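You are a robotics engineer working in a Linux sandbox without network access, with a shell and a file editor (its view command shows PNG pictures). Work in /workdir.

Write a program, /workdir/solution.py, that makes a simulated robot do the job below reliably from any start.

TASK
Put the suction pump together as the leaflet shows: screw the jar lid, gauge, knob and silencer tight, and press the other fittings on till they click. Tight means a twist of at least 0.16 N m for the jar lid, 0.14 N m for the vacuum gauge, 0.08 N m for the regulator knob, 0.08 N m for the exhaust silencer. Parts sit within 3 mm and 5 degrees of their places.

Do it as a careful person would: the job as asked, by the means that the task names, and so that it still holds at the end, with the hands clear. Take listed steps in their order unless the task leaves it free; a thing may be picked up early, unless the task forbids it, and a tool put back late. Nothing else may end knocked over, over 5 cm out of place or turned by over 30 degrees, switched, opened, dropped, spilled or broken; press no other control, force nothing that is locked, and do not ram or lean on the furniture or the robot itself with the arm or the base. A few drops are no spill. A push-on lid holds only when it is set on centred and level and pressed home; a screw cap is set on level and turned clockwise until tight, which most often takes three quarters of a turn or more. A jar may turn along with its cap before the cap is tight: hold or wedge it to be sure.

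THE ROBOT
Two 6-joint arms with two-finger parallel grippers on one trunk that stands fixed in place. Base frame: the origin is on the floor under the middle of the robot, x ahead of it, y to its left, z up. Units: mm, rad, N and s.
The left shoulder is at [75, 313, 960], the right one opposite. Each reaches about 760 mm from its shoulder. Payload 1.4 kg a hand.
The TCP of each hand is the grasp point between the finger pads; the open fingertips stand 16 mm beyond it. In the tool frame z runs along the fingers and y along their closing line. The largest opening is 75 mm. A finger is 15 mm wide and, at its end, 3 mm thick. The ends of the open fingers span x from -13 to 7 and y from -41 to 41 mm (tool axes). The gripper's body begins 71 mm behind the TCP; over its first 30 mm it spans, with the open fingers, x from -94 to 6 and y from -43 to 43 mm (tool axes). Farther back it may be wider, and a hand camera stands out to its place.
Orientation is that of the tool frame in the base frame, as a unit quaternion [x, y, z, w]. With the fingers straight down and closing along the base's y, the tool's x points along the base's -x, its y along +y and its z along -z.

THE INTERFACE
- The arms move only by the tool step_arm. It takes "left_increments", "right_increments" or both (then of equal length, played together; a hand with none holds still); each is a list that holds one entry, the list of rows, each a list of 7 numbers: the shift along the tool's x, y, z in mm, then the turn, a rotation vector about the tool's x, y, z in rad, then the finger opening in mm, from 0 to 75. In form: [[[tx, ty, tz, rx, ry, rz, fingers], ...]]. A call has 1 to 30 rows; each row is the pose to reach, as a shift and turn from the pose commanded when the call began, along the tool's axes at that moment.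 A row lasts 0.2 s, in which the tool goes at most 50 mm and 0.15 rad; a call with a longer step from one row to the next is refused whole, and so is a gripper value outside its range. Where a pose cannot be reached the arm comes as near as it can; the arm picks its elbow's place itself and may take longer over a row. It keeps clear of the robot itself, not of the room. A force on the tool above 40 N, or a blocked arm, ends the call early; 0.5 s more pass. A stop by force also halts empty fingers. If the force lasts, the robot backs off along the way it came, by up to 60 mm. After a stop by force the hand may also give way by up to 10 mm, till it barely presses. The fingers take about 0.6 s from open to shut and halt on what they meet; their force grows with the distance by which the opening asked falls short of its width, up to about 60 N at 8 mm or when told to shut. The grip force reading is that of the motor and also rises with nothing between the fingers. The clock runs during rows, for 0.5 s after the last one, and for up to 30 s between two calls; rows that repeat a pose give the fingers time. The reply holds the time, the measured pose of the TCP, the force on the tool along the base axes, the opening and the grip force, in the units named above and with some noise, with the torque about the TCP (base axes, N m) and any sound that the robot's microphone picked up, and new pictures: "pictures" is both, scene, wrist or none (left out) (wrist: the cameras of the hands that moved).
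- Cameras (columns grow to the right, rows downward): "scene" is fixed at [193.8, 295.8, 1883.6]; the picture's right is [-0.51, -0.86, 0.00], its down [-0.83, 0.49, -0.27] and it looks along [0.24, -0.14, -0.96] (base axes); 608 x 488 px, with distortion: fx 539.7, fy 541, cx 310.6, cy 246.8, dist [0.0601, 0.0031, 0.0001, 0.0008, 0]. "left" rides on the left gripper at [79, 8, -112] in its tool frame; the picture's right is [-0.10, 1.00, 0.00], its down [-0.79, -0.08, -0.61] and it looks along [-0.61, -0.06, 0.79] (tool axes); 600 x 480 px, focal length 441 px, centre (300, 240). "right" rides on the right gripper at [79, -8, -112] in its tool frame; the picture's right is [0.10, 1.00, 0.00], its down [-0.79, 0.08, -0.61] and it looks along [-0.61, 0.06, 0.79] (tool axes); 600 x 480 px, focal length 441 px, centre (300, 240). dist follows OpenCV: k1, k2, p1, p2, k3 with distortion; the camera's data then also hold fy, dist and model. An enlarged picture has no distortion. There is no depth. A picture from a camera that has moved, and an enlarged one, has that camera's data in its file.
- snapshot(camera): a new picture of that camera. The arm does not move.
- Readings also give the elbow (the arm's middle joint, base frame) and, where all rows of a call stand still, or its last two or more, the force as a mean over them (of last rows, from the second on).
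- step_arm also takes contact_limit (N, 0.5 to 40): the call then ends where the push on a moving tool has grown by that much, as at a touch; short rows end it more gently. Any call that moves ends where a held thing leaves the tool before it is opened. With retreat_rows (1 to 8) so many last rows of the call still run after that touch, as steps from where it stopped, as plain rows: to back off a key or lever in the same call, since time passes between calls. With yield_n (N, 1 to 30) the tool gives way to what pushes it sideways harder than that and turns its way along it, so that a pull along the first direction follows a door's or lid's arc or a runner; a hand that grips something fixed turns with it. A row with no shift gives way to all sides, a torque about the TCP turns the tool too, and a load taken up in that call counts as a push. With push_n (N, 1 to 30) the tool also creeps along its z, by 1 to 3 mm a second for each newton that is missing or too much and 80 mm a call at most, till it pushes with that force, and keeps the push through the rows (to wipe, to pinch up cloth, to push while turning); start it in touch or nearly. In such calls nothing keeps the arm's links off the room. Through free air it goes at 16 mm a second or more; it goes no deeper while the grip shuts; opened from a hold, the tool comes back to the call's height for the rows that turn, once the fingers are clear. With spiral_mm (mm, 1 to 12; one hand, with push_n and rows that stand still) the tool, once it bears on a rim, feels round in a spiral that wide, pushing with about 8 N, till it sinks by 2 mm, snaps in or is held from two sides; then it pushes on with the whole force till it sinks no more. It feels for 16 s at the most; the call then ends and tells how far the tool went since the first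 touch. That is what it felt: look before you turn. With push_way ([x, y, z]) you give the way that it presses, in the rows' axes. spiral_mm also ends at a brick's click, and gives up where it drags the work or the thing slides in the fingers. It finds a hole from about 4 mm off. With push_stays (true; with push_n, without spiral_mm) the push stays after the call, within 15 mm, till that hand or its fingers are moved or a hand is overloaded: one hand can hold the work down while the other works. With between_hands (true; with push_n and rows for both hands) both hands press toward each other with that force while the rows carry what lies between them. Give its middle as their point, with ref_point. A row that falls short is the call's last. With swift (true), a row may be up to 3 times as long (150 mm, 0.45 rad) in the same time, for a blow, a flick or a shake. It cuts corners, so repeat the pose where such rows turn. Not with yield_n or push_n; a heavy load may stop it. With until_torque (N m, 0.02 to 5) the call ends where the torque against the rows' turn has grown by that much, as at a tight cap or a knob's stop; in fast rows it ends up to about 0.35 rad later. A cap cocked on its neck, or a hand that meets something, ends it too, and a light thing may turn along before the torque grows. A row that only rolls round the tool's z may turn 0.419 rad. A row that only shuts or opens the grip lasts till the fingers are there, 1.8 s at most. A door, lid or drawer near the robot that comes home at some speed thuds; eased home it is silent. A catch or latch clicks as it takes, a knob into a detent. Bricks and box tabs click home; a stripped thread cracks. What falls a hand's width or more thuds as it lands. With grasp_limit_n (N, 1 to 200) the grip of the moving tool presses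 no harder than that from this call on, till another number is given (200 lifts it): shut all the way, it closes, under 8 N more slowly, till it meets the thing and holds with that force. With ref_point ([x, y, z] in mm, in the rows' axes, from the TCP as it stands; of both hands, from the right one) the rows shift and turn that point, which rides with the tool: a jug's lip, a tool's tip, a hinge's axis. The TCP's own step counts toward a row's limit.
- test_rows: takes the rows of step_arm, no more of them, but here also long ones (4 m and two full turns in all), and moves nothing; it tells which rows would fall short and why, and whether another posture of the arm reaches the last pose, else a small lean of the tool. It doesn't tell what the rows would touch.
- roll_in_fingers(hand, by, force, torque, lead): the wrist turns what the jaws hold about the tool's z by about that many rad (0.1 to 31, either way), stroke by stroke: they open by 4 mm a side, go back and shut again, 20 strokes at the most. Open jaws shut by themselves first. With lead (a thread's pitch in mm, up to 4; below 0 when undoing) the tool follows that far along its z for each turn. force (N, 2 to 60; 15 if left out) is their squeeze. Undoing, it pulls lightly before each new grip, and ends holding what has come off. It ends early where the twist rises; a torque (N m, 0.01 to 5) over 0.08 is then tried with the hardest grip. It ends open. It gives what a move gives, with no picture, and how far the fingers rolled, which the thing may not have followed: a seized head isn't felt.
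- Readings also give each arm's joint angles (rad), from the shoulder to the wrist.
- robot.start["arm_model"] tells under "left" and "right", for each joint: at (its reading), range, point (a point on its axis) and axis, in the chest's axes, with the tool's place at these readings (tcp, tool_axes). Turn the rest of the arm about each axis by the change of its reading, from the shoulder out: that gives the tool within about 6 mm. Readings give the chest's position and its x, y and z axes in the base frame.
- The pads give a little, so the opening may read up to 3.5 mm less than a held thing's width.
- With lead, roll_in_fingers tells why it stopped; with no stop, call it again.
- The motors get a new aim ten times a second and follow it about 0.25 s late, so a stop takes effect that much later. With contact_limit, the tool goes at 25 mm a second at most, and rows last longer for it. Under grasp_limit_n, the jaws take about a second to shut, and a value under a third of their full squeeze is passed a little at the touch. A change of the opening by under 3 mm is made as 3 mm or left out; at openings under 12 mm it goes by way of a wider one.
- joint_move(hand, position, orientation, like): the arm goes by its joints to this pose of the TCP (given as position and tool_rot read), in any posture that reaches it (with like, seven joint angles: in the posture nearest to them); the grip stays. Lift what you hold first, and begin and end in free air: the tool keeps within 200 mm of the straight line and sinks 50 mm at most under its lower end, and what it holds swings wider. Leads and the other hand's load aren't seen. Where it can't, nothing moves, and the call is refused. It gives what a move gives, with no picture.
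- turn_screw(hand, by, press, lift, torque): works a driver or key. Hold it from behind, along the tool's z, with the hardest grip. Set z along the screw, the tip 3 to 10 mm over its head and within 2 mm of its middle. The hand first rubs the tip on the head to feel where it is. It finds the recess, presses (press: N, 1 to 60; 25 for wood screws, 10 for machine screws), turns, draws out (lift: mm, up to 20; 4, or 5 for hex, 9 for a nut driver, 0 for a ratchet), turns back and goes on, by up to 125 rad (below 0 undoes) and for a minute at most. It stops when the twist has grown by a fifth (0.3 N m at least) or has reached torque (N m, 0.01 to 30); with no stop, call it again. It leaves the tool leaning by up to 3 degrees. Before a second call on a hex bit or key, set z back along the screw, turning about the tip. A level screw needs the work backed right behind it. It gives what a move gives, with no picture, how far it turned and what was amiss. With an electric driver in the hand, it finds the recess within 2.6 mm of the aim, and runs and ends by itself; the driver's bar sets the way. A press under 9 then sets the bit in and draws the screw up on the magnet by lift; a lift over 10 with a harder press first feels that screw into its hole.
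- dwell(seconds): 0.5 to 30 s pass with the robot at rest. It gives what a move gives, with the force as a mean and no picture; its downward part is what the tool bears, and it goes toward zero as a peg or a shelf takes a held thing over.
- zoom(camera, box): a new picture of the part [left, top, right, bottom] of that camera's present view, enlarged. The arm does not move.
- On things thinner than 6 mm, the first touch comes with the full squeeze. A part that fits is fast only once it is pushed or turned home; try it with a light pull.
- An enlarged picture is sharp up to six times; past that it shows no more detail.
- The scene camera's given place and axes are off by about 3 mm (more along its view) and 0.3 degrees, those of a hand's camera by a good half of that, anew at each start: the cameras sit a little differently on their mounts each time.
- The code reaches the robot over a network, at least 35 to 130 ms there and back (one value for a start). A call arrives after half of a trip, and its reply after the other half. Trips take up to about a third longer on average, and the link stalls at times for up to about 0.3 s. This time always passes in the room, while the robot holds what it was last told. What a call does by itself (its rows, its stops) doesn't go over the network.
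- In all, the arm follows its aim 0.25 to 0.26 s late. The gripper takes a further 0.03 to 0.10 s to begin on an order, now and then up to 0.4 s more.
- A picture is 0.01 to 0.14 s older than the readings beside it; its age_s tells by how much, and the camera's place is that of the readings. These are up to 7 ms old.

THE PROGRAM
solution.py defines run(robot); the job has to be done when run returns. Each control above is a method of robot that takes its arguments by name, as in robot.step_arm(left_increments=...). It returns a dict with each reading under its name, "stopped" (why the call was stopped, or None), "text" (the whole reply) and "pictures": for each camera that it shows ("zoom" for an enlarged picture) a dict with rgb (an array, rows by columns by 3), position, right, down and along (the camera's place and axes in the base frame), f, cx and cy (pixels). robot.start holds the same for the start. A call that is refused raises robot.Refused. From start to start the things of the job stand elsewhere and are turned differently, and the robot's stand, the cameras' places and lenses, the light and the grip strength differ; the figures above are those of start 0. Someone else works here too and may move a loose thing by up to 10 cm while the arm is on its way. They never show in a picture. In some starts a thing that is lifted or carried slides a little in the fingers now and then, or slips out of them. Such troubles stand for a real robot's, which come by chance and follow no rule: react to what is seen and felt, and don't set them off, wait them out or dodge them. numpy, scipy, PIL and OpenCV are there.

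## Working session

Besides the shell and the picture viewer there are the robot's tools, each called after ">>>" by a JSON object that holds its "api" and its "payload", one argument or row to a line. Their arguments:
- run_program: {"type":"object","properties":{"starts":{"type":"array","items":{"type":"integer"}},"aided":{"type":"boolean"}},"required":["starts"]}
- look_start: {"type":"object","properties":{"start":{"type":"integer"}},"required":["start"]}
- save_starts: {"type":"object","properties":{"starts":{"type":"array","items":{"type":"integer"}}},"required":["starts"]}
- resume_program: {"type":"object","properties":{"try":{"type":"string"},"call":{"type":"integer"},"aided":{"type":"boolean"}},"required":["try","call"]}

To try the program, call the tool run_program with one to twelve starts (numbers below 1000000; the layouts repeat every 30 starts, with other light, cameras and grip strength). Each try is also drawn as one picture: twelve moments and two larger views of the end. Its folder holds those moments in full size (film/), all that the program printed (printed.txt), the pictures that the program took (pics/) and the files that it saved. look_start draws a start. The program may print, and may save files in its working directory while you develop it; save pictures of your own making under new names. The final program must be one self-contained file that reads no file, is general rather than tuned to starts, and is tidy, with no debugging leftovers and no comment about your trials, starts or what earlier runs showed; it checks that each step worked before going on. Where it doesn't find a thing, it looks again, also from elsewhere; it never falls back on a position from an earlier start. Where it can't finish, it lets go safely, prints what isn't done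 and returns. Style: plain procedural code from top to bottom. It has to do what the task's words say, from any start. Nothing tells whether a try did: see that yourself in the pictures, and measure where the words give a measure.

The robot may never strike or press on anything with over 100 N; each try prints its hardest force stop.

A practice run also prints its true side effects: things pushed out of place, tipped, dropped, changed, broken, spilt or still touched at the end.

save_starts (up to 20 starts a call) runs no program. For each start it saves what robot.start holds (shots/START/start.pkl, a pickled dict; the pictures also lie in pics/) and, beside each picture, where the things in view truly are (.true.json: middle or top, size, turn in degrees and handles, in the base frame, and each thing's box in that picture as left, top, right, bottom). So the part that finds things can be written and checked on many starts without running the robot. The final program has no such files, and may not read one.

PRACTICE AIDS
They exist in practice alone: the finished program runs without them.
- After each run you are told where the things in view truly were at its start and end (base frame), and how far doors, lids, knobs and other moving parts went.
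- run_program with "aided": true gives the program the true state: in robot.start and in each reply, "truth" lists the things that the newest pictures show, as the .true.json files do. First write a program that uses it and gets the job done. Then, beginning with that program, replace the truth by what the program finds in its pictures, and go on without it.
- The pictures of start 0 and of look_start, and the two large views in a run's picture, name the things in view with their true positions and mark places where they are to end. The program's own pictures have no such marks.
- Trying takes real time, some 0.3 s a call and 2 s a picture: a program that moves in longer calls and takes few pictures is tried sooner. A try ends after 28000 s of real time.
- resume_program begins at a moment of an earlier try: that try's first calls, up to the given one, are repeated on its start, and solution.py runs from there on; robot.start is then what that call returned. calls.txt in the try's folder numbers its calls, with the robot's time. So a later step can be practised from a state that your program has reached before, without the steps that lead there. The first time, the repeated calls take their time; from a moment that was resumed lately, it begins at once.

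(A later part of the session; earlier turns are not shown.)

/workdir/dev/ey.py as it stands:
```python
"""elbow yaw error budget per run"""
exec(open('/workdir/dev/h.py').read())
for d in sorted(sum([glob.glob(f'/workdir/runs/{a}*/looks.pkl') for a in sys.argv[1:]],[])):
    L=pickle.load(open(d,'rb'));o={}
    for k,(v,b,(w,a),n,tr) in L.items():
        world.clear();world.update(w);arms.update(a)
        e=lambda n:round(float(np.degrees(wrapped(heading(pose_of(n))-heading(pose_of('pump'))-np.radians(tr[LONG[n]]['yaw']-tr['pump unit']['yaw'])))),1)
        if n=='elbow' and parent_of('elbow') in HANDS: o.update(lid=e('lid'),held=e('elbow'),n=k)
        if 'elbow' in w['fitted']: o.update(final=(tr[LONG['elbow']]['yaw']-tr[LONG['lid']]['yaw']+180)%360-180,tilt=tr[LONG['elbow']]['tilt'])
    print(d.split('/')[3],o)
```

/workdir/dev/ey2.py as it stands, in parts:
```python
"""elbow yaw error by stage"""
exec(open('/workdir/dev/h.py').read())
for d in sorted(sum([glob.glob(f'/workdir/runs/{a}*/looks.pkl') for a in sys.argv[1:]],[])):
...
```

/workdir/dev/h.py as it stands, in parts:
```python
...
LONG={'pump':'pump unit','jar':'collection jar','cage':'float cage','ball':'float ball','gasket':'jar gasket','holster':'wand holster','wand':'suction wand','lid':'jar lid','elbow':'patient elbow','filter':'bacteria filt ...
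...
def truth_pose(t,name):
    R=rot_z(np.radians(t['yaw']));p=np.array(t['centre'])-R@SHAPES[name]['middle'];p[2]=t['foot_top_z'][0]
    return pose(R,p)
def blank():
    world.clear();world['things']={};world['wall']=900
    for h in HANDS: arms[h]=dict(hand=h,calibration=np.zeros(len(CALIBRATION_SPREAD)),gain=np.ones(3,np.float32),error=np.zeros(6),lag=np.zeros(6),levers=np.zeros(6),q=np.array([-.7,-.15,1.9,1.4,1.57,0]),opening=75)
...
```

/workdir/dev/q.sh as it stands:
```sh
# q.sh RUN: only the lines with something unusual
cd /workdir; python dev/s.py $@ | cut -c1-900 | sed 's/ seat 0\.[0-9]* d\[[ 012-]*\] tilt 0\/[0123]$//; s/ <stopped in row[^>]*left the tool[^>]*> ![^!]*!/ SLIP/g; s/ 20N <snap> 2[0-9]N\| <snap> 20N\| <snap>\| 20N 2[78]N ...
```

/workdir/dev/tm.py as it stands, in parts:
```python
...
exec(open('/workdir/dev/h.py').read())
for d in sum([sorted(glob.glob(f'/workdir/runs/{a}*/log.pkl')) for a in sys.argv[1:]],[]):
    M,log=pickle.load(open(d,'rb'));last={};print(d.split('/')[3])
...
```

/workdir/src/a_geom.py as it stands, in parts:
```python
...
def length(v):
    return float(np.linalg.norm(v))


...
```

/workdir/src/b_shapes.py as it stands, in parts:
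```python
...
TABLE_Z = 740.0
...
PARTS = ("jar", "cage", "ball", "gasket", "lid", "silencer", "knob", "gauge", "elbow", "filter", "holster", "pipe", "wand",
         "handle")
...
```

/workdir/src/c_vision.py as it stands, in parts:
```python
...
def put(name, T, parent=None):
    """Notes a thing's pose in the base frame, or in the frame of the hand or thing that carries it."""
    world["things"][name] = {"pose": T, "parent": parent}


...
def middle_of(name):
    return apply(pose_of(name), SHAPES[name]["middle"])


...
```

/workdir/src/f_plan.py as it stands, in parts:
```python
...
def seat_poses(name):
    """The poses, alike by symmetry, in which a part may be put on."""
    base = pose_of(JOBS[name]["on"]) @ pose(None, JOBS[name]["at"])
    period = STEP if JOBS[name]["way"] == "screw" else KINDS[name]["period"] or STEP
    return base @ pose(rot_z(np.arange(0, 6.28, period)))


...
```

>>> {"api": "run_program", "payload": {
  "starts": [70,71,72,73,74,75,76,77,78,79],
  "aided": true
}}

```text
start 70: the program ran to its end; ended at 1452 s after 697 calls; force stops 0; side effects: none; picture: runs/047_start70/film.png
truly, at the start (base frame, mm): pump unit middle [507.0, 21.0, 799.0], turned -164.0 degrees; collection jar middle [521.0, 344.0, 794.0], turned -158.0 degrees; float cage middle [637.0, 393.0, 764.0], turned -87.0 degrees; float ball middle [435.0, 231.0, 753.0], turned -91.0 degrees; jar gasket middle [437.0, 316.0, 756.0], turned -91.0 degrees; wand holster middle [700.0, 325.0, 783.0], turned 39.0 degrees; suction wand middle [553.0, -335.0, 813.0], turned -90.0 degrees; jar lid middle [433.0, 396.0, 764.0], turned -91.0 degrees; patient elbow middle [339.0, 258.0, 757.0], turned -91.0 degrees; bacteria filter middle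 [411.0, -368.0, 767.0], turned 149.0 degrees; link pipe middle [378.0, -251.0, 752.0], turned 48.0 degrees; vacuum gauge middle [490.0, -305.0, 759.0], turned -96.0 degrees; regulator knob middle [510.0, -230.0, 758.0], turned 105.0 degrees; exhaust silencer middle [391.0, -159.0, 756.0], turned 62.0 degrees; carrying handle middle [553.0, -205.0, 777.0], turned -90.0 degrees; fittings tray middle [453.0, -250.0, 762.0], turned -90.0 degrees
truly, at the end (base frame, mm): pump unit middle [469.0, -12.0, 799.0], turned -173.0 degrees; collection jar middle [556.0, 0.0, 810.0], turned -173.0 degrees; float cage middle [556.0, 0.0, 848.0], turned -137.0 degrees; wand holster middle [587.0, -52.0, 802.0], turned 43.0 degrees; suction wand middle [587.0, -52.0, 833.0], turned 10.0 degrees; jar lid middle [556.0, 0.0, 870.0], turned 36.0 degrees; patient elbow middle [572.0, -22.0, 889.0], turned 38.0 degrees; bacteria filter middle [474.0, -11.0, 867.0], turned -159.0 degrees; link pipe middle [515.0, -6.0, 900.0], turned -173.0 degrees; vacuum gauge middle [362.0, 17.0, 858.0], turned -102.0 degrees; regulator knob middle [425.0, 33.0, 857.0], turned 145.0 degrees; exhaust silencer middle [365.0, -49.0, 863.0], turned 148.0 degrees; carrying handle middle [432.0, -77.0, 877.0], turned -173.0 degrees; jar tray middle [440.0, 316.0, 752.0], turned -91.0 degrees; fittings tray middle [452.0, -251.0, 762.0], turned -90.0 degrees

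start 71: the program ran to its end; ended at 1242 s after 586 calls; force stops 0; side effects: none; picture: runs/047_start71/film.png
truly, at the start (base frame, mm): pump unit middle [346.0, 140.0, 799.0], turned -90.0 degrees; collection jar middle [485.0, 534.0, 794.0], turned -91.0 degrees; float cage middle [584.0, 394.0, 764.0], turned 103.0 degrees; float ball middle [388.0, 370.0, 753.0], turned -91.0 degrees; jar gasket middle [389.0, 455.0, 756.0], turned -91.0 degrees; wand holster middle [584.0, 568.0, 783.0], turned -152.0 degrees; suction wand middle [549.0, -235.0, 813.0], turned -89.0 degrees; jar lid middle [385.0, 535.0, 764.0], turned -91.0 degrees; patient elbow middle [292.0, 396.0, 757.0], turned -91.0 degrees; bacteria filter middle [421.0, -60.0, 767.0], turned 45.0 degrees; link pipe middle [380.0, -163.0, 752.0], turned -71.0 degrees; vacuum gauge middle [457.0, -202.0, 759.0], turned 120.0 degrees; regulator knob middle [311.0, -100.0, 758.0], turned 74.0 degrees; exhaust silencer middle [526.0, -161.0, 757.0], turned -153.0 degrees; carrying handle middle [523.0, -62.0, 752.0], turned -4.0 degrees; jar tray middle [394.0, 455.0, 752.0], turned -91.0 degrees
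truly, at the end (base frame, mm): pump unit middle [346.0, 140.0, 799.0], turned -90.0 degrees; collection jar middle [346.0, 227.0, 810.0], turned -90.0 degrees; suction wand middle [400.0, 251.0, 833.0], turned 61.0 degrees; jar lid middle [346.0, 227.0, 870.0], turned 44.0 degrees; patient elbow middle [364.0, 208.0, 889.0], turned 43.0 degrees; bacteria filter middle [346.0, 145.0, 867.0], turned 30.0 degrees; link pipe middle [346.0, 186.0, 900.0], turned -90.0 degrees; vacuum gauge middle [303.0, 38.0, 858.0], turned 154.0 degrees; regulator knob middle [296.0, 102.0, 857.0], turned 89.0 degrees; exhaust silencer middle [369.0, 31.0, 863.0], turned -36.0 degrees; carrying handle middle [406.0, 94.0, 877.0], turned 90.0 degrees; jar tray middle [393.0, 454.0, 752.0], turned -91.0 degrees

start 72: the program ran to its end; ended at 1328 s after 630 calls; force stops 0; side effects: none; picture: runs/047_start72/film.png
truly, at the start (base frame, mm): pump unit middle [529.0, 104.0, 799.0], turned 84.0 degrees; collection jar middle [524.0, 505.0, 794.0], turned -88.0 degrees; float cage middle [641.0, 304.0, 764.0], turned 43.0 degrees; float ball middle [434.0, 337.0, 753.0], turned -88.0 degrees; jar gasket middle [432.0, 422.0, 756.0], turned -88.0 degrees; wand holster middle [548.0, 419.0, 786.0], turned -51.0 degrees; suction wand middle [553.0, -285.0, 813.0], turned -90.0 degrees; jar lid middle [424.0, 502.0, 764.0], turned -88.0 degrees; patient elbow middle [337.0, 360.0, 757.0], turned -88.0 degrees; bacteria filter middle [505.0, -131.0, 767.0], turned -87.0 degrees; link pipe middle [582.0, -256.0, 766.0], turned 179.0 degrees; vacuum gauge middle [484.0, -212.0, 759.0], turned -57.0 degrees; regulator knob middle [414.0, -263.0, 758.0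], turned 171.0 degrees; exhaust silencer middle [574.0, -299.0, 757.0], turned 148.0 degrees; carrying handle middle [318.0, -312.0, 775.0], turned 11.0 degrees; jar tray middle [437.0, 422.0, 752.0], turned -88.0 degrees
truly, at the end (base frame, mm): pump unit middle [529.0, 105.0, 799.0], turned 84.0 degrees; collection jar middle [520.0, 17.0, 810.0], turned -96.0 degrees; wand holster middle [464.0, -2.0, 802.0], turned -62.0 degrees; suction wand middle [464.0, -3.0, 833.0], turned -52.0 degrees; jar lid middle [520.0, 17.0, 870.0], turned 18.0 degrees; patient elbow middle [528.0, -8.0, 889.0], turned 17.0 degrees; bacteria filter middle [528.0, 100.0, 867.0], turned -3.0 degrees; link pipe middle [524.0, 59.0, 900.0], turned 84.0 degrees; vacuum gauge middle [581.0, 202.0, 858.0], turned -16.0 degrees; regulator knob middle [582.0, 137.0, 857.0], turned -149.0 degrees; exhaust silencer middle [516.0, 214.0, 863.0], turned -130.0 degrees; carrying handle middle [474.0, 155.0, 877.0], turned -96.0 degrees; jar tray middle [435.0, 421.0, 752.0], turned -89.0 degrees

start 73: the program ran to its end; ended at 1233 s after 574 calls; force stops 0; side effects: none; picture: runs/047_start73/film.png
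truly, at the start (base frame, mm): pump unit middle [415.0, 39.0, 799.0], turned 152.0 degrees; collection jar middle [451.0, 351.0, 794.0], turned -160.0 degrees; float cage middle [464.0, 436.0, 768.0], turned -77.0 degrees; float ball middle [355.0, 256.0, 753.0], turned -93.0 degrees; jar gasket middle [359.0, 341.0, 756.0], turned -93.0 degrees; wand holster middle [557.0, 339.0, 783.0], turned 34.0 degrees; suction wand middle [463.0, -347.0, 813.0], turned -87.0 degrees; jar lid middle [358.0, 422.0, 764.0], turned -93.0 degrees; patient elbow middle [260.0, 286.0, 757.0], turned -93.0 degrees; bacteria filter middle [394.0, -186.0, 767.0], turned 164.0 degrees; link pipe middle [340.0, -313.0, 752.0], turned 97.0 degrees; vacuum gauge middle [253.0, -362.0, 759.0], turned -147.0 degrees; regulator knob middle [414.0, -340.0, 758.0], turned 130.0 degrees; exhaust silencer middle [293.0, -220.0, 757.0], turned 135.0 degrees; carrying handle middle [500.0, -192.0, 775.0], turned -124.0 degrees; fittings tray middle [359.0, -267.0, 762.0], turned -87.0 degrees
truly, at the end (base frame, mm): pump unit middle [415.0, 39.0, 799.0], turned 153.0 degrees; collection jar middle [493.0, -1.0, 810.0], turned 152.0 degrees; wand holster middle [489.0, -61.0, 802.0], turned 53.0 degrees; suction wand middle [490.0, -60.0, 833.0], turned -54.0 degrees; jar lid middle [493.0, -1.0, 870.0], turned 32.0 degrees; patient elbow middle [507.0, -23.0, 889.0], turned 30.0 degrees; bacteria filter middle [419.0, 37.0, 867.0], turned -163.0 degrees; link pipe middle [456.0, 18.0, 900.0], turned 153.0 degrees; vacuum gauge middle [343.0, 123.0, 858.0], turned -39.0 degrees; regulator knob middle [404.0, 101.0, 857.0], turned 178.0 degrees; carrying handle middle [347.0, 6.0, 877.0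], turned 153.0 degrees; jar tray middle [364.0, 341.0, 752.0], turned -93.0 degrees; fittings tray middle [359.0, -267.0, 762.0], turned -87.0 degrees

start 74: the program ran to its end; ended at 1314 s after 594 calls; force stops 0; side effects: none; picture: runs/047_start74/film.png
truly, at the start (base frame, mm): pump unit middle [443.0, 102.0, 799.0], turned -101.0 degrees; collection jar middle [504.0, 487.0, 794.0], turned -87.0 degrees; float cage middle [547.0, 316.0, 768.0], turned -16.0 degrees; float ball middle [417.0, 318.0, 753.0], turned -87.0 degrees; jar gasket middle [413.0, 403.0, 756.0], turned -87.0 degrees; wand holster middle [549.0, 430.0, 786.0], turned -90.0 degrees; suction wand middle [542.0, -305.0, 813.0], turned -87.0 degrees; jar lid middle [404.0, 483.0, 764.0], turned -87.0 degrees; patient elbow middle [319.0, 338.0, 757.0], turned -87.0 degrees; bacteria filter middle [407.0, -211.0, 767.0], turned 152.0 degrees; link pipe middle [300.0, -191.0, 766.0], turned 167.0 degrees; vacuum gauge middle [334.0, -306.0, 759.0], turned 104.0 degrees; regulator knob middle [538.0, -264.0, 758.0], turned 82.0 degrees; exhaust silencer middle [405.0, -295.0, 757.0], turned -90.0 degrees; carrying handle middle [556.0, -209.0, 775.0], turned 21.0 degrees; jar tray middle [418.0, 403.0, 752.0], turned -87.0 degrees
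truly, at the end (base frame, mm): pump unit middle [443.0, 102.0, 799.0], turned -101.0 degrees; wand holster middle [517.0, 201.0, 802.0], turned -131.0 degrees; suction wand middle [517.0, 202.0, 833.0], turned -70.0 degrees; bacteria filter middle [444.0, 107.0, 867.0], turned -114.0 degrees; link pipe middle [452.0, 147.0, 900.0], turned -101.0 degrees; vacuum gauge middle [382.0, 10.0, 858.0], turned 153.0 degrees; regulator knob middle [386.0, 74.0, 857.0], turned -17.0 degrees; exhaust silencer middle [446.0, -9.0, 863.0], turned -1.0 degrees; carrying handle middle [493.0, 46.0, 877.0], turned -101.0 degrees; jar tray middle [417.0, 402.0, 752.0], turned -87.0 degrees

start 75: the program ran to its end; ended at 1352 s after 634 calls; force stops 0; side effects: none; picture: runs/047_start75/film.png
truly, at the start (base frame, mm): pump unit middle [427.0, 141.0, 799.0], turned 159.0 degrees; collection jar middle [420.0, 502.0, 794.0], turned -90.0 degrees; float cage middle [555.0, 475.0, 764.0], turned -31.0 degrees; float ball middle [326.0, 336.0, 753.0], turned -90.0 degrees; jar gasket middle [325.0, 421.0, 756.0], turned -90.0 degrees; wand holster middle [427.0, 392.0, 786.0], turned -150.0 degrees; suction wand middle [479.0, -215.0, 813.0], turned -80.0 degrees; jar lid middle [320.0, 501.0, 764.0], turned -90.0 degrees; patient elbow middle [229.0, 360.0, 757.0], turned -90.0 degrees; bacteria filter middle [357.0, -63.0, 768.0], turned -80.0 degrees; link pipe middle [222.0, -116.0, 766.0], turned -10.0 degrees; vacuum gauge middle [349.0, -157.0, 759.0], turned -103.0 degrees; regulator knob middle [498.0, -126.0, 758.0], turned -131.0 degrees; exhaust silencer middle [312.0, -229.0, 756.0], turned 92.0 degrees; carrying handle middle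 [446.0, -122.0, 752.0], turned -123.0 degrees; jar tray middle [330.0, 421.0, 752.0], turned -90.0 degrees
truly, at the end (base frame, mm): pump unit middle [426.0, 141.0, 799.0], turned 159.0 degrees; collection jar middle [508.0, 108.0, 810.0], turned -111.0 degrees; float cage middle [509.0, 108.0, 848.0], turned -66.0 degrees; wand holster middle [511.0, 50.0, 802.0], turned -7.0 degrees; suction wand middle [512.0, 50.0, 833.0], turned -56.0 degrees; jar lid middle [508.0, 108.0, 870.0], turned 37.0 degrees; bacteria filter middle [431.0, 139.0, 867.0], turned -57.0 degrees; link pipe middle [469.0, 124.0, 900.0], turned 159.0 degrees; vacuum gauge middle [346.0, 217.0, 858.0], turned -67.0 degrees; regulator knob middle [409.0, 201.0, 857.0], turned -106.0 degrees; exhaust silencer middle [317.0, 157.0, 863.0], turned -106.0 degrees; carrying handle middle [363.0, 101.0, 877.0], turned -21.0 degrees; jar tray middle [330.0, 421.0, 752.0], turned -90.0 degrees

start 76: the program ran to its end; ended at 1361 s after 628 calls; force stops 0; side effects: none; picture: runs/047_start76/film.png
truly, at the start (base frame, mm): pump unit middle [435.0, 71.0, 799.0], turned 18.0 degrees; collection jar middle [535.0, 432.0, 794.0], turned 123.0 degrees; float cage middle [642.0, 317.0, 764.0], turned -3.0 degrees; float ball middle [422.0, 286.0, 753.0], turned -94.0 degrees; jar gasket middle [428.0, 371.0, 756.0], turned -94.0 degrees; wand holster middle [628.0, 501.0, 783.0], turned 179.0 degrees; suction wand middle [529.0, -296.0, 813.0], turned -95.0 degrees; jar lid middle [428.0, 451.0, 764.0], turned -94.0 degrees; patient elbow middle [328.0, 317.0, 757.0], turned -94.0 degrees; bacteria filter middle [463.0, -147.0, 767.0], turned 153.0 degrees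; link pipe middle [421.0, -298.0, 752.0], turned -177.0 degrees; vacuum gauge middle [316.0, -304.0, 759.0], turned -11.0 degrees; regulator knob middle [401.0, -161.0, 758.0], turned 153.0 degrees; exhaust silencer middle [490.0, -215.0, 756.0], turned 163.0 degrees; carrying handle middle [539.0, -167.0, 777.0], turned -95.0 degrees; fittings tray middle [436.0, -203.0, 762.0], turned -95.0 degrees
truly, at the end (base frame, mm): pump unit middle [435.0, 71.0, 799.0], turned 18.0 degrees; collection jar middle [351.0, 44.0, 810.0], turned 18.0 degrees; wand holster middle [312.0, 88.0, 802.0], turned 108.0 degrees; suction wand middle [312.0, 88.0, 833.0], turned -32.0 degrees; jar lid middle [351.0, 44.0, 870.0], turned 16.0 degrees; patient elbow middle [358.0, 19.0, 889.0], turned 18.0 degrees; link pipe middle [391.0, 57.0, 900.0], turned 18.0 degrees; vacuum gauge middle [545.0, 63.0, 858.0], turned 68.0 degrees; regulator knob middle [486.0, 36.0, 857.0], turned 172.0 degrees; carrying handle middle [459.0, 142.0, 877.0], turned 18.0 degrees; fittings tray middle [437.0, -203.0, 762.0], turned -95.0 degrees

start 77: the program ran to its end; ended at 1324 s after 630 calls; force stops 0; side effects: none; picture: runs/047_start77/film.png
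truly, at the start (base frame, mm): pump unit middle [437.0, 19.0, 799.0], turned 171.0 degrees; collection jar middle [486.0, 395.0, 794.0], turned -91.0 degrees; float cage middle [614.0, 238.0, 764.0], turned -22.0 degrees; float ball middle [390.0, 231.0, 753.0], turned -91.0 degrees; jar gasket middle [390.0, 316.0, 756.0], turned -91.0 degrees; wand holster middle [530.0, 323.0, 786.0], turned 28.0 degrees; suction wand middle [519.0, -397.0, 813.0], turned -92.0 degrees; jar lid middle [386.0, 396.0, 764.0], turned -91.0 degrees; patient elbow middle [293.0, 257.0, 757.0], turned -91.0 degrees; bacteria filter middle [429.0, -224.0, 768.0], turned -92.0 degrees; link pipe middle [309.0, -241.0, 752.0], turned -98.0 degrees; vacuum gauge middle [370.0, -257.0, 759.0], turned 177.0 degrees; regulator knob middle [364.0, -360.0, 758.0], turned -166.0 degrees; exhaust silencer middle [317.0, -351.0, 756.0], turned 92.0 degrees; carrying handle middle [464.0, -357.0, 752.0], turned 179.0 degrees; fittings tray middle [421.0, -309.0, 762.0], turned -92.0 degrees
truly, at the end (base frame, mm): pump unit middle [437.0, 19.0, 799.0], turned 171.0 degrees; collection jar middle [524.0, 5.0, 810.0], turned -98.0 degrees; float cage middle [524.0, 6.0, 848.0], turned -53.0 degrees; wand holster middle [539.0, -52.0, 802.0], turned 49.0 degrees; suction wand middle [539.0, -53.0, 833.0], turned 6.0 degrees; jar lid middle [524.0, 5.0, 870.0], turned 20.0 degrees; patient elbow middle [533.0, -20.0, 889.0], turned 21.0 degrees; bacteria filter middle [442.0, 18.0, 867.0], turned -70.0 degrees; link pipe middle [482.0, 11.0, 900.0], turned 171.0 degrees; vacuum gauge middle [342.0, 76.0, 858.0], turned -131.0 degrees; regulator knob middle [407.0, 74.0, 857.0], turned -102.0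 degrees; exhaust silencer middle [326.0, 12.0, 863.0], turned -124.0 degrees; carrying handle middle [383.0, -34.0, 877.0], turned 171.0 degrees; jar tray middle [395.0, 316.0, 752.0], turned -91.0 degrees; fittings tray middle [424.0, -303.0, 762.0], turned -92.0 degrees

start 78: the program ran to its end; ended at 1283 s after 626 calls; force stops 0; side effects: none; picture: runs/047_start78/film.png
truly, at the start (base frame, mm): pump unit middle [431.0, 28.0, 799.0], turned 21.0 degrees; collection jar middle [534.0, 407.0, 794.0], turned 179.0 degrees; float cage middle [518.0, 279.0, 768.0], turned 8.0 degrees; float ball middle [448.0, 265.0, 753.0], turned -90.0 degrees; jar gasket middle [448.0, 350.0, 756.0], turned -90.0 degrees; wand holster middle [620.0, 431.0, 783.0], turned -88.0 degrees; suction wand middle [536.0, -331.0, 813.0], turned -89.0 degrees; jar lid middle [443.0, 430.0, 764.0], turned -90.0 degrees; patient elbow middle [352.0, 290.0, 757.0], turned -90.0 degrees; bacteria filter middle [322.0, -163.0, 767.0], turned -57.0 degrees; link pipe middle [331.0, -370.0, 766.0], turned -61.0 degrees; vacuum gauge middle [411.0, -277.0, 759.0], turned -166.0 degrees; regulator knob middle [422.0, -362.0, 758.0], turned -124.0 degrees; exhaust silencer middle [560.0, -291.0, 756.0], turned 172.0 degrees; carrying handle middle [533.0, -201.0, 777.0], turned -89.0 degrees; fittings tray middle [434.0, -248.0, 762.0], turned -89.0 degrees
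truly, at the end (base frame, mm): pump unit middle [431.0, 28.0, 799.0], turned 21.0 degrees; collection jar middle [349.0, -4.0, 810.0], turned 111.0 degrees; wand holster middle [307.0, 37.0, 802.0], turned -157.0 degrees; suction wand middle [307.0, 37.0, 833.0], turned -33.0 degrees; jar lid middle [349.0, -4.0, 870.0], turned 36.0 degrees; patient elbow middle [365.0, -26.0, 889.0], turned 35.0 degrees; bacteria filter middle [426.0, 26.0, 867.0], turned -51.0 degrees; link pipe middle [388.0, 11.0, 900.0], turned 21.0 degrees; vacuum gauge middle [541.0, 26.0, 858.0], turned -129.0 degrees; regulator knob middle [484.0, -5.0, 857.0], turned -71.0 degrees; exhaust silencer middle [523.0, 90.0, 863.0], turned 178.0 degrees; carrying handle middle [451.0, 100.0, 877.0], turned -159.0 degrees; jar tray middle [452.0, 348.0, 752.0], turned -90.0 degrees; fittings tray middle [433.0, -249.0, 762.0], turned -89.0 degrees

start 79: the program ran to its end; ended at 1467 s after 697 calls; force stops 0; side effects: none; picture: runs/047_start79/film.png
truly, at the start (base frame, mm): pump unit middle [445.0, 160.0, 799.0], turned -83.0 degrees; collection jar middle [486.0, 523.0, 794.0], turned 106.0 degrees; float cage middle [602.0, 365.0, 764.0], turned 37.0 degrees; float ball middle [384.0, 365.0, 753.0], turned -90.0 degrees; jar gasket middle [383.0, 450.0, 756.0], turned -90.0 degrees; wand holster middle [589.0, 489.0, 783.0], turned 105.0 degrees; suction wand middle [480.0, -253.0, 813.0], turned -97.0 degrees; jar lid middle [378.0, 530.0, 764.0], turned -90.0 degrees; patient elbow middle [287.0, 390.0, 757.0], turned -90.0 degrees; bacteria filter middle [445.0, -66.0, 767.0], turned -6.0 degrees; link pipe middle [302.0, -132.0, 752.0], turned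 123.0 degrees; vacuum gauge middle [283.0, -231.0, 759.0], turned 162.0 degrees; regulator knob middle [382.0, -267.0, 758.0], turned -157.0 degrees; exhaust silencer middle [490.0, -215.0, 756.0], turned 43.0 degrees; carrying handle middle [496.0, -124.0, 777.0], turned -97.0 degrees; fittings tray middle [391.0, -156.0, 762.0], turned -97.0 degrees
truly, at the end (base frame, mm): pump unit middle [445.0, 160.0, 799.0], turned -83.0 degrees; collection jar middle [434.0, 247.0, 810.0], turned 97.0 degrees; float cage middle [434.0, 247.0, 848.0], turned 29.0 degrees; wand holster middle [485.0, 278.0, 802.0], turned 6.0 degrees; suction wand middle [485.0, 277.0, 833.0], turned -74.0 degrees; jar lid middle [434.0, 247.0, 870.0], turned 50.0 degrees; patient elbow middle [454.0, 230.0, 889.0], turned 48.0 degrees; bacteria filter middle [444.0, 165.0, 867.0], turned 13.0 degrees; link pipe middle [439.0, 206.0, 900.0], turned -83.0 degrees; vacuum gauge middle [415.0, 54.0, 858.0], turned 168.0 degrees; regulator knob middle [399.0, 116.0, 857.0], turned -106.0 degrees; exhaust silencer middle [481.0, 56.0, 863.0], turned -74.0 degrees; carrying handle middle [510.0, 122.0, 877.0], turned -83.0 degrees; jar tray middle [388.0, 449.0, 752.0], turned -90.0 degrees
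```

```bash
cd /workdir; export OMP_NUM_THREADS=1 OPENBLAS_NUM_THREADS=1; tail -qn2 runs/047_start*/o.txt | cut -c1-80 | paste - -; bash dev/q.sh 047; python dev/ey.py 047
```

```text
The pump is assembled.	1452 #697 end; real 2007 in calls 1579
The pump is assembled.	1242 #586 end; real 1794 in calls 1394
The pump is assembled.	1328 #630 end; real 1934 in calls 1526
The pump is assembled.	1232 #574 end; real 1803 in calls 1429
The pump is assembled.	1314 #594 end; real 1863 in calls 1456
The pump is assembled.	1352 #634 end; real 1934 in calls 1531
The pump is assembled.	1360 #628 end; real 1900 in calls 1490
The pump is assembled.	1324 #630 end; real 2005 in calls 1578
The pump is assembled.	1284 #626 end; real 1877 in calls 1469
The pump is assembled.	1467 #697 end; real 2157 in calls 1744
## 047_start70 170 #80 survey [] [] <right hand out of reach, approached as far as the arm can: r> <towed right 1 [458.   8. 802.] [469.0, -12.0, 799.0]>
341s #173 cage: l0/40 !the fingers closed to 0 mm, which isn't its width! l0/40 !it has shifted! l0/40 L#193 in-1
1287s #610 wand: r0/63 R#617 in6 seat 0.65 NO d[1 0 0] tilt 0/5 !it isn't on its seat! SEARCH#638 {True 4 d[ 1 -1 0] tilt 5/5 [586, -52, 833] 5} r0/63 R#652 in1
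The pump is assembled.
1452 #697 end; real 2007 in calls 1579
## 047_start71 165 #80 survey [] []
165s #80 jar: l0/10 L#85 in2 19N 28N
1007s #470 pipe: r3/-90(hand over) R#480 L#490 in5 20N 25N 30N
The pump is assembled.
1242 #586 end; real 1794 in calls 1394
## 047_start72 166 #80 survey [] []
The pump is assembled.
1328 #630 end; real 1934 in calls 1526
## 047_start73 162 #80 survey [] []
273s #141 gasket: l0/20 L#146 in4 20N 28N seat 0.55 NO d[-1 0 1] tilt 0/0
The pump is assembled.
1232 #574 end; real 1803 in calls 1429
## 047_start74 172 #80 survey [] []
1212s #549 handle: r0/40 !the handle doesn't show where it was! {True 4 d[-1 0 0] tilt 87/87 [549, -173, 757] 87} r2/-90(hand over) R#569 L#578 in4
The pump is assembled.
1314 #594 end; real 1863 in calls 1456
## 047_start75 166 #80 survey [] []
212s #101 cage: l0/20 L#110 in0 seat 0.52 d[0 3 0] tilt 0/0
946s #438 holster: l0/-11 L#444 in-3 seat 0.52 NO d[0 1 0] tilt 0/0 seat 0.65 NO d[0 1 0] tilt 0/0 !it isn't on its seat! SEARCH#468 {True 4 d[-1 1 -1] tilt 0/0 [511, 50, 803] 0} r0/40 R#482 in-2 seat 0.55 NO d[0 1 0] tilt 0/0
1077s #506 pipe: r0/0(set down) R#515 l0/10 !the pipe doesn't show where it was! {True 4 d[-1 1 -1] tilt 99/97 [317, -162, 752] 97} r2/90(hand over) R#541 L#551 in4 20N 25N 30N
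The pump is assembled.
1352 #634 end; real 1934 in calls 1531
## 047_start76 168 #80 survey [] []
278s #136 gasket: l0/10 L#141 in4 20N 28N seat 0.57 d[ 3 -2 1] tilt 0/0
1190s #555 handle: r2/10(hand over twice) R#563 L#573 R#584 !the way is out of the right arm's reach! R#588 L#598 R#608 in4
The pump is assembled.
1360 #628 end; real 1900 in calls 1490
## 047_start77 164 #80 survey [] []
986s #458 holster: l0/63 L#465 MISS[ 6.1 -5.4 23.8] in0
1042s #486 pipe: r3/-110(hand over) !the pipe doesn't show where it was! {True 4 d[2 0 0] tilt 98/97 [310, -237, 752] 97} r3/-110(hand over) R#506 L#516 in3
1141s #534 wand: r0/48 R#541 in4 seat 0.53 NO d[0 0 0] tilt 0/4 !it isn't on its seat! SEARCH#560 {True 4 d[0 0 0] tilt 4/4 [539, -52, 833] 4} r0/48 R#574 in4
The pump is assembled.
1324 #630 end; real 2005 in calls 1578
## 047_start78 160 #80 survey [] []
242s #124 ball: l0/0 !the fingers closed to 18 mm, which isn't its width! l0/0 L#150 in-1
347s #189 lid: l0/10 !the lid doesn't show where it was! {True 4 d[ 1 -2 0] tilt 0/0 [519, 421, 764] 0} l0/10 L#204 in6 st:r/0/180 T545 T553
The pump is assembled.
1284 #626 end; real 1877 in calls 1469
## 047_start79 167 #80 survey [] []
400s #203 silencer: l3/90(hand over) l3/90(hand over) !it has shifted! r1/-90(hand over) !the silencer doesn't show where it was! {True 4 d[-1 -1 -1] tilt 90/90 [495, -224, 757] 90} l3/90(hand over) l3/90(hand over) !the silencer doesn't show where it was! {True 4 d[-3 0 1] tilt 92/90 [497, -222, 757] 90} r1/-90(hand over) R#242 L#252 in3 st:l/20/135 T720 T731
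627s #297 knob: r0/30 !it has shifted! r0/30 R#305 in8 st:l/0/180 T2166 T2170
852s #377 gauge: r0/20 !it has shifted! r0/20 R#386 in3 st:l/10/180 T724 T727
1019s #455 filter: l0/20 !it has shifted! l0/20 L#462 in9
1094s #496 pipe: r4/180(hand over) !it has shifted! r2/75(hand over) R#507 L#516 in5
1176s #533 wand: l0/55 !it has shifted! l0/63 L#543 in3
1224s #560 handle: r2/55(hand over) !it has shifted! r2/55(hand over) R#575 L#585 in14 38N in14 38N in14 20N 25N 30N 34N 37N in15 20N 25N 30N 34N 37N in16 20N 25N 30N 34N 35N !it doesn't go in! L#664 R#672 L#681 in5
The pump is assembled.
1467 #697 end; real 2157 in calls 1744
047_start70 {'lid': -0.4, 'held': -2.8, 'n': 500, 'final': 2.0, 'tilt': 0}
047_start71 {'lid': 0.5, 'held': 0.3, 'n': 409, 'final': -1.0, 'tilt': 0}
047_start72 {'lid': -1.4, 'held': -1.1, 'n': 462, 'final': -1.0, 'tilt': 0}
047_start73 {'lid': -0.7, 'held': 1.6, 'n': 431, 'final': -2.0, 'tilt': 0}
047_start74 {'lid': -0.6, 'held': -0.6, 'n': 415, 'final': -1.0, 'tilt': 0}
047_start75 {'lid': 0.8, 'held': -0.2, 'n': 402, 'final': 2.0, 'tilt': 0}
047_start76 {'lid': 1.9, 'held': -0.9, 'n': 433, 'final': 2.0, 'tilt': 0}
047_start77 {'lid': -0.1, 'held': -0.4, 'n': 420, 'final': 1.0, 'tilt': 0}
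047_start78 {'lid': -1.7, 'held': -0.5, 'n': 489, 'final': -1.0, 'tilt': 0}
047_start79 {'lid': -0.8, 'held': 0.4, 'n': 438, 'final': -2.0, 'tilt': 0}
```

```bash
cd /workdir; export OMP_NUM_THREADS=1 OPENBLAS_NUM_THREADS=1; cat > dev/fin.py <<'E'
"""last true pose of each part against its seat"""
exec(open('/workdir/dev/h.py').read())
for d in sorted(sum([glob.glob(f'/workdir/runs/{a}*/log.pkl') for a in sys.argv[1:]],[])):
    M,log=pickle.load(open(d,'rb'));tr={};at={};hist=[]
    for n,(name,kw,r) in log.items():
        for t in r.get('truth',[]): tr[t['name']]=t
        for t in r.get('truth',[]):
            at[t['name']]=(n,dict(tr))
            if t['name']=='suction wand' and t['centre'][2]<836 and t['centre'][2]>830 and (not hist or hist[-1][1]!=t['tilt']): hist.append((n,t['tilt']))
    o=[]
    for p in PARTS:
        if p in('ball','elbow'): continue
        n,T=at[LONG[p]];blank();G=truth_pose(T['pump unit'],'pump');G[2,3]=TABLE_Z;put('pump',G)
        for q in PARTS: put(q,seat_poses(q)[0])
        e=np.array(T[LONG[p]]['centre'])-middle_of(p);tl=T[LONG[p]]['tilt']
        if length(e)>1.9 or tl>1: o.append(f'{p}{e.round(1)}/{tl}')
    print(d.split('/')[3][4:],*o,hist)
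E
python dev/fin.py 043 047;  awk '/== handle/{f=1} f' runs/047_start79/o.txt | grep -v "bear [123]" | cut -c1-160 | head -70
```

```text
start60 wand[ 0.9 -1.9 -0.3]/0 [(583, 4), (615, 0)]
start61 [(550, 1), (572, 0)]
start62 [(544, 0)]
start63 wand[ 0.8  0.4 -0.3]/2 [(628, 1), (629, 2)]
start64 [(609, 0), (610, 1), (638, 0)]
start65 handle[-188.4    2.1 -867.3]/88 [(669, 0)]
start66 wand[ 1.6  1.2 -0.3]/0 [(655, 1), (657, 0)]
start67 [(535, 1), (537, 0)]
start68 [(491, 0)]
start69 [(1055, 1), (1058, 0)]
start70 [(629, 5), (662, 0)]
start71 [(537, 1), (539, 0)]
start72 wand[ 0.4 -2.5 -0.3]/2 [(581, 0), (584, 1), (585, 2)]
start73 [(542, 0)]
start74 wand[-0.3  0.6 -0.3]/2 [(539, 0), (540, 2)]
start75 gasket[ 1.  -1.5 -0.8]/0 [(589, 0)]
start76 [(544, 1), (545, 0)]
start77 gasket[ 1.3 -1.3 -0.8]/0 wand[ 0.  -1.2 -0.3]/2 [(549, 1), (550, 2), (551, 4), (584, 2)]
start78 gasket[ 1.  -1.5 -0.8]/0 [(588, 1), (589, 0)]
start79 [(551, 0)]
1224 #560 == handle None
1224 #560 grasp right 2 55 23 hand over
1236 #563 look r pump 0.58/163 d[-11   8  -1] tilt 2/0 e5
handle: it has shifted
1236 #563 == handle None
1236 #563 grasp right 2 55 23 hand over
1238 #565 look r pump 0.63/179 d[-1  0 -1] tilt 1/0 e5
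1242 #567 trim [-0.4  1.1 -1.5] -> [-0.7  0.4 -1.1] 0.2deg 1
1245 #569 trim [-1.1 -1.   0.1] -> [-1.1 -1.   0.1] 0.1deg 0
1250 #573 trim [-1.9 -2.1  1.6] -> [ 0.5 -0.4  0.8] 0.6deg 2
1251 #574 took 18.2 0.54/193 d[ 1  4 -2] tilt 1/0
1254 #575 lifted 44 45
1254 #575 == handle right
1258 #577 look r pump 0.72/215 held 0.28/217 d[14 25 -6] tilt 46/46 e1
1264 #579 look l pump 0.54/120 d[ 9 24 -6] tilt 46/46 e1
1270 #582 trim [ 0.8  1.  -5.3] -> [ 0.5 -0.4  0.3] 0.4deg 2
1272 #583 took 18.5 0.54/218 d[11 15 -5] tilt 38/46
1275 #585 == handle left
1284 #588 look l pump 0.49/68 held 0.37/242 d[-2 -1 -1] tilt 5/3 e5
1287 #590 look l pump 0.64/59 held 0.55/192 d[-2  0 -2] tilt 3/4 e8
1292 #594 trim [ 2.4 -4.7  5. ] -> [-0.4 -0.6  1.7] 1.7deg 4
1295 #595 lead_in True [ 1.3 -0.7 14.3] F [ 3. -0.  3.]
1298 #597 bear 7 [ 1.2  0.7 12.8] 0.7deg F [-0. -1.  4.]
1308 #604 bear 0 [ 1.   0.2 11.9] 0.7deg F [-2.  1.  6.]
1310 #606 look l pump 0.50/62 held 0.50/182 d[-2 -1 -1] tilt 0/6 e5
1313 #608 trim [-0.8  1.3 -1. ] -> [-0.4  0.6 -0.6] 0.4deg 2
1315 #609 lead_in True [ 1.3 -1.6 14.2] F [ 1. -1.  8.]
1317 #611 bear 7 [ 0.8 -1.1 13.7] 0.4deg F [-0. -1.  8.]
1328 #618 bear 0 [ 0.2 -1.6 13.3] 0.3deg F [-2.  1.  4.]
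1330 #620 look l pump 0.63/56 held 0.49/193 d[-3  0 -2] tilt 4/5 e4
1335 #624 trim [ 3.8 -1.9  1.5] -> [ 0.8 -0.2 -0.9] 1.6deg 4
1337 #625 lead_in True [-1.  -2.3 14.5] F [-3.  0.  7.]
1339 #627 bear 7 [-1.2 -1.9 14.2] 0.9deg F [-0.  0.  7.]
1350 #634 bear 0 [-1.1 -1.9 12.2] 0.7deg F [-3.  1.  3.]
1352 #636 look l pump 0.48/62 held 0.50/234 d[-2  0 -1] tilt 0/7 e5
1354 #637 trim [-0.1  0.9 -1.4] -> [-0.2  0.8 -1. ] 0.5deg 1
1356 #638 lead_in True [ 0.7 -0.  14.8] F [1. 1. 8.]
1358 #640 bear 7 [ 0.6  0.8 14.3] 0.5deg F [-0. -0.  7.]
1369 #647 bear 0 [ 0.7  1.2 13.1] 0.2deg F [-1.  1.  5.]
1371 #649 look l pump 0.46/49 held 0.58/181 d[-3  1 -2] tilt 5/6 e5
1376 #653 trim [ 1.6 -4.8  2.9] -> [0.6 0.6 0.8] 1.1deg 4
1378 #654 lead_in True [-0.5 -1.4 16. ] F [-1.  0.  5.]
1380 #656 bear 7 [-0.9 -0.5 15.3] 0.4deg F [-1. -1.  5.]
1390 #663 bear 0 [-1.1 -4.2 11.9] 1.9deg F [-2.  1.  5.]
1392 #664 lifted 20 22
handle: it doesn't go in
1392 #664 == handle left
1397 #666 look l pump 0.00/0 held 0.43/185 d[ 3 -2 -4] tilt 84/91 e0
1403 #668 look r pump 0.53/38 d[ 0 -3 -4] tilt 84/91 e8
1407 #669 trim [0.1 0.2 0.6] -> [0.1 0.2 0.6] 0.2deg 0
1409 #670 took 15.0 0.59/228 d[-1 -1  2] tilt 91/91
1412 #672 == handle right
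1420 #675 look r pump 0.68/139 held 0.67/116 d[ 2  2 -1] tilt 88/87 e2
1428 #677 look l pump 0.00/0 d[ 1  2 -1] tilt 88/87 e0
1430 #678 trim [ 1.  -0.1 -0.3] -> [ 1.  -0.1 -0.3] 0.2deg 0
1432 #679 took 17.5 0.57/180 d[-1  0  1] tilt 87/87
1435 #681 == handle left
1444 #684 look l pump 0.66/73 held 0.26/145 d[0 0 0] tilt 1/0 e6
1446 #686 look l pump 0.71/62 held 0.24/148 d[0 0 2] tilt 1/0 e4
1449 #687 trim [ 0.2 -0.9  1.8] -> [ 0.1 -0.2  1.1] 1.0deg 1
1451 #688 lead_in True [0.1 0.2 4.8] F [ 6. -2.  1.]
1454 #690 bear 7 [-1.1  0.6  1.7] 0.7deg F [-1.  0.  3.]
1456 #692 TEXT heard: snap
1458 #693 bear 0 [-0.3  0.8  0.4] 0.8deg F [-1. -2.  2.]
1461 #695 == handle pump
1461 #696 look l pump 0.75/71 d[ 0  0 -1] tilt 0/0 e3
   seat handle 0.52  d[ 0  0 -1] tilt 0/0
The pump is assembled.
1467 #697 end; real 2157 in calls 1744
```

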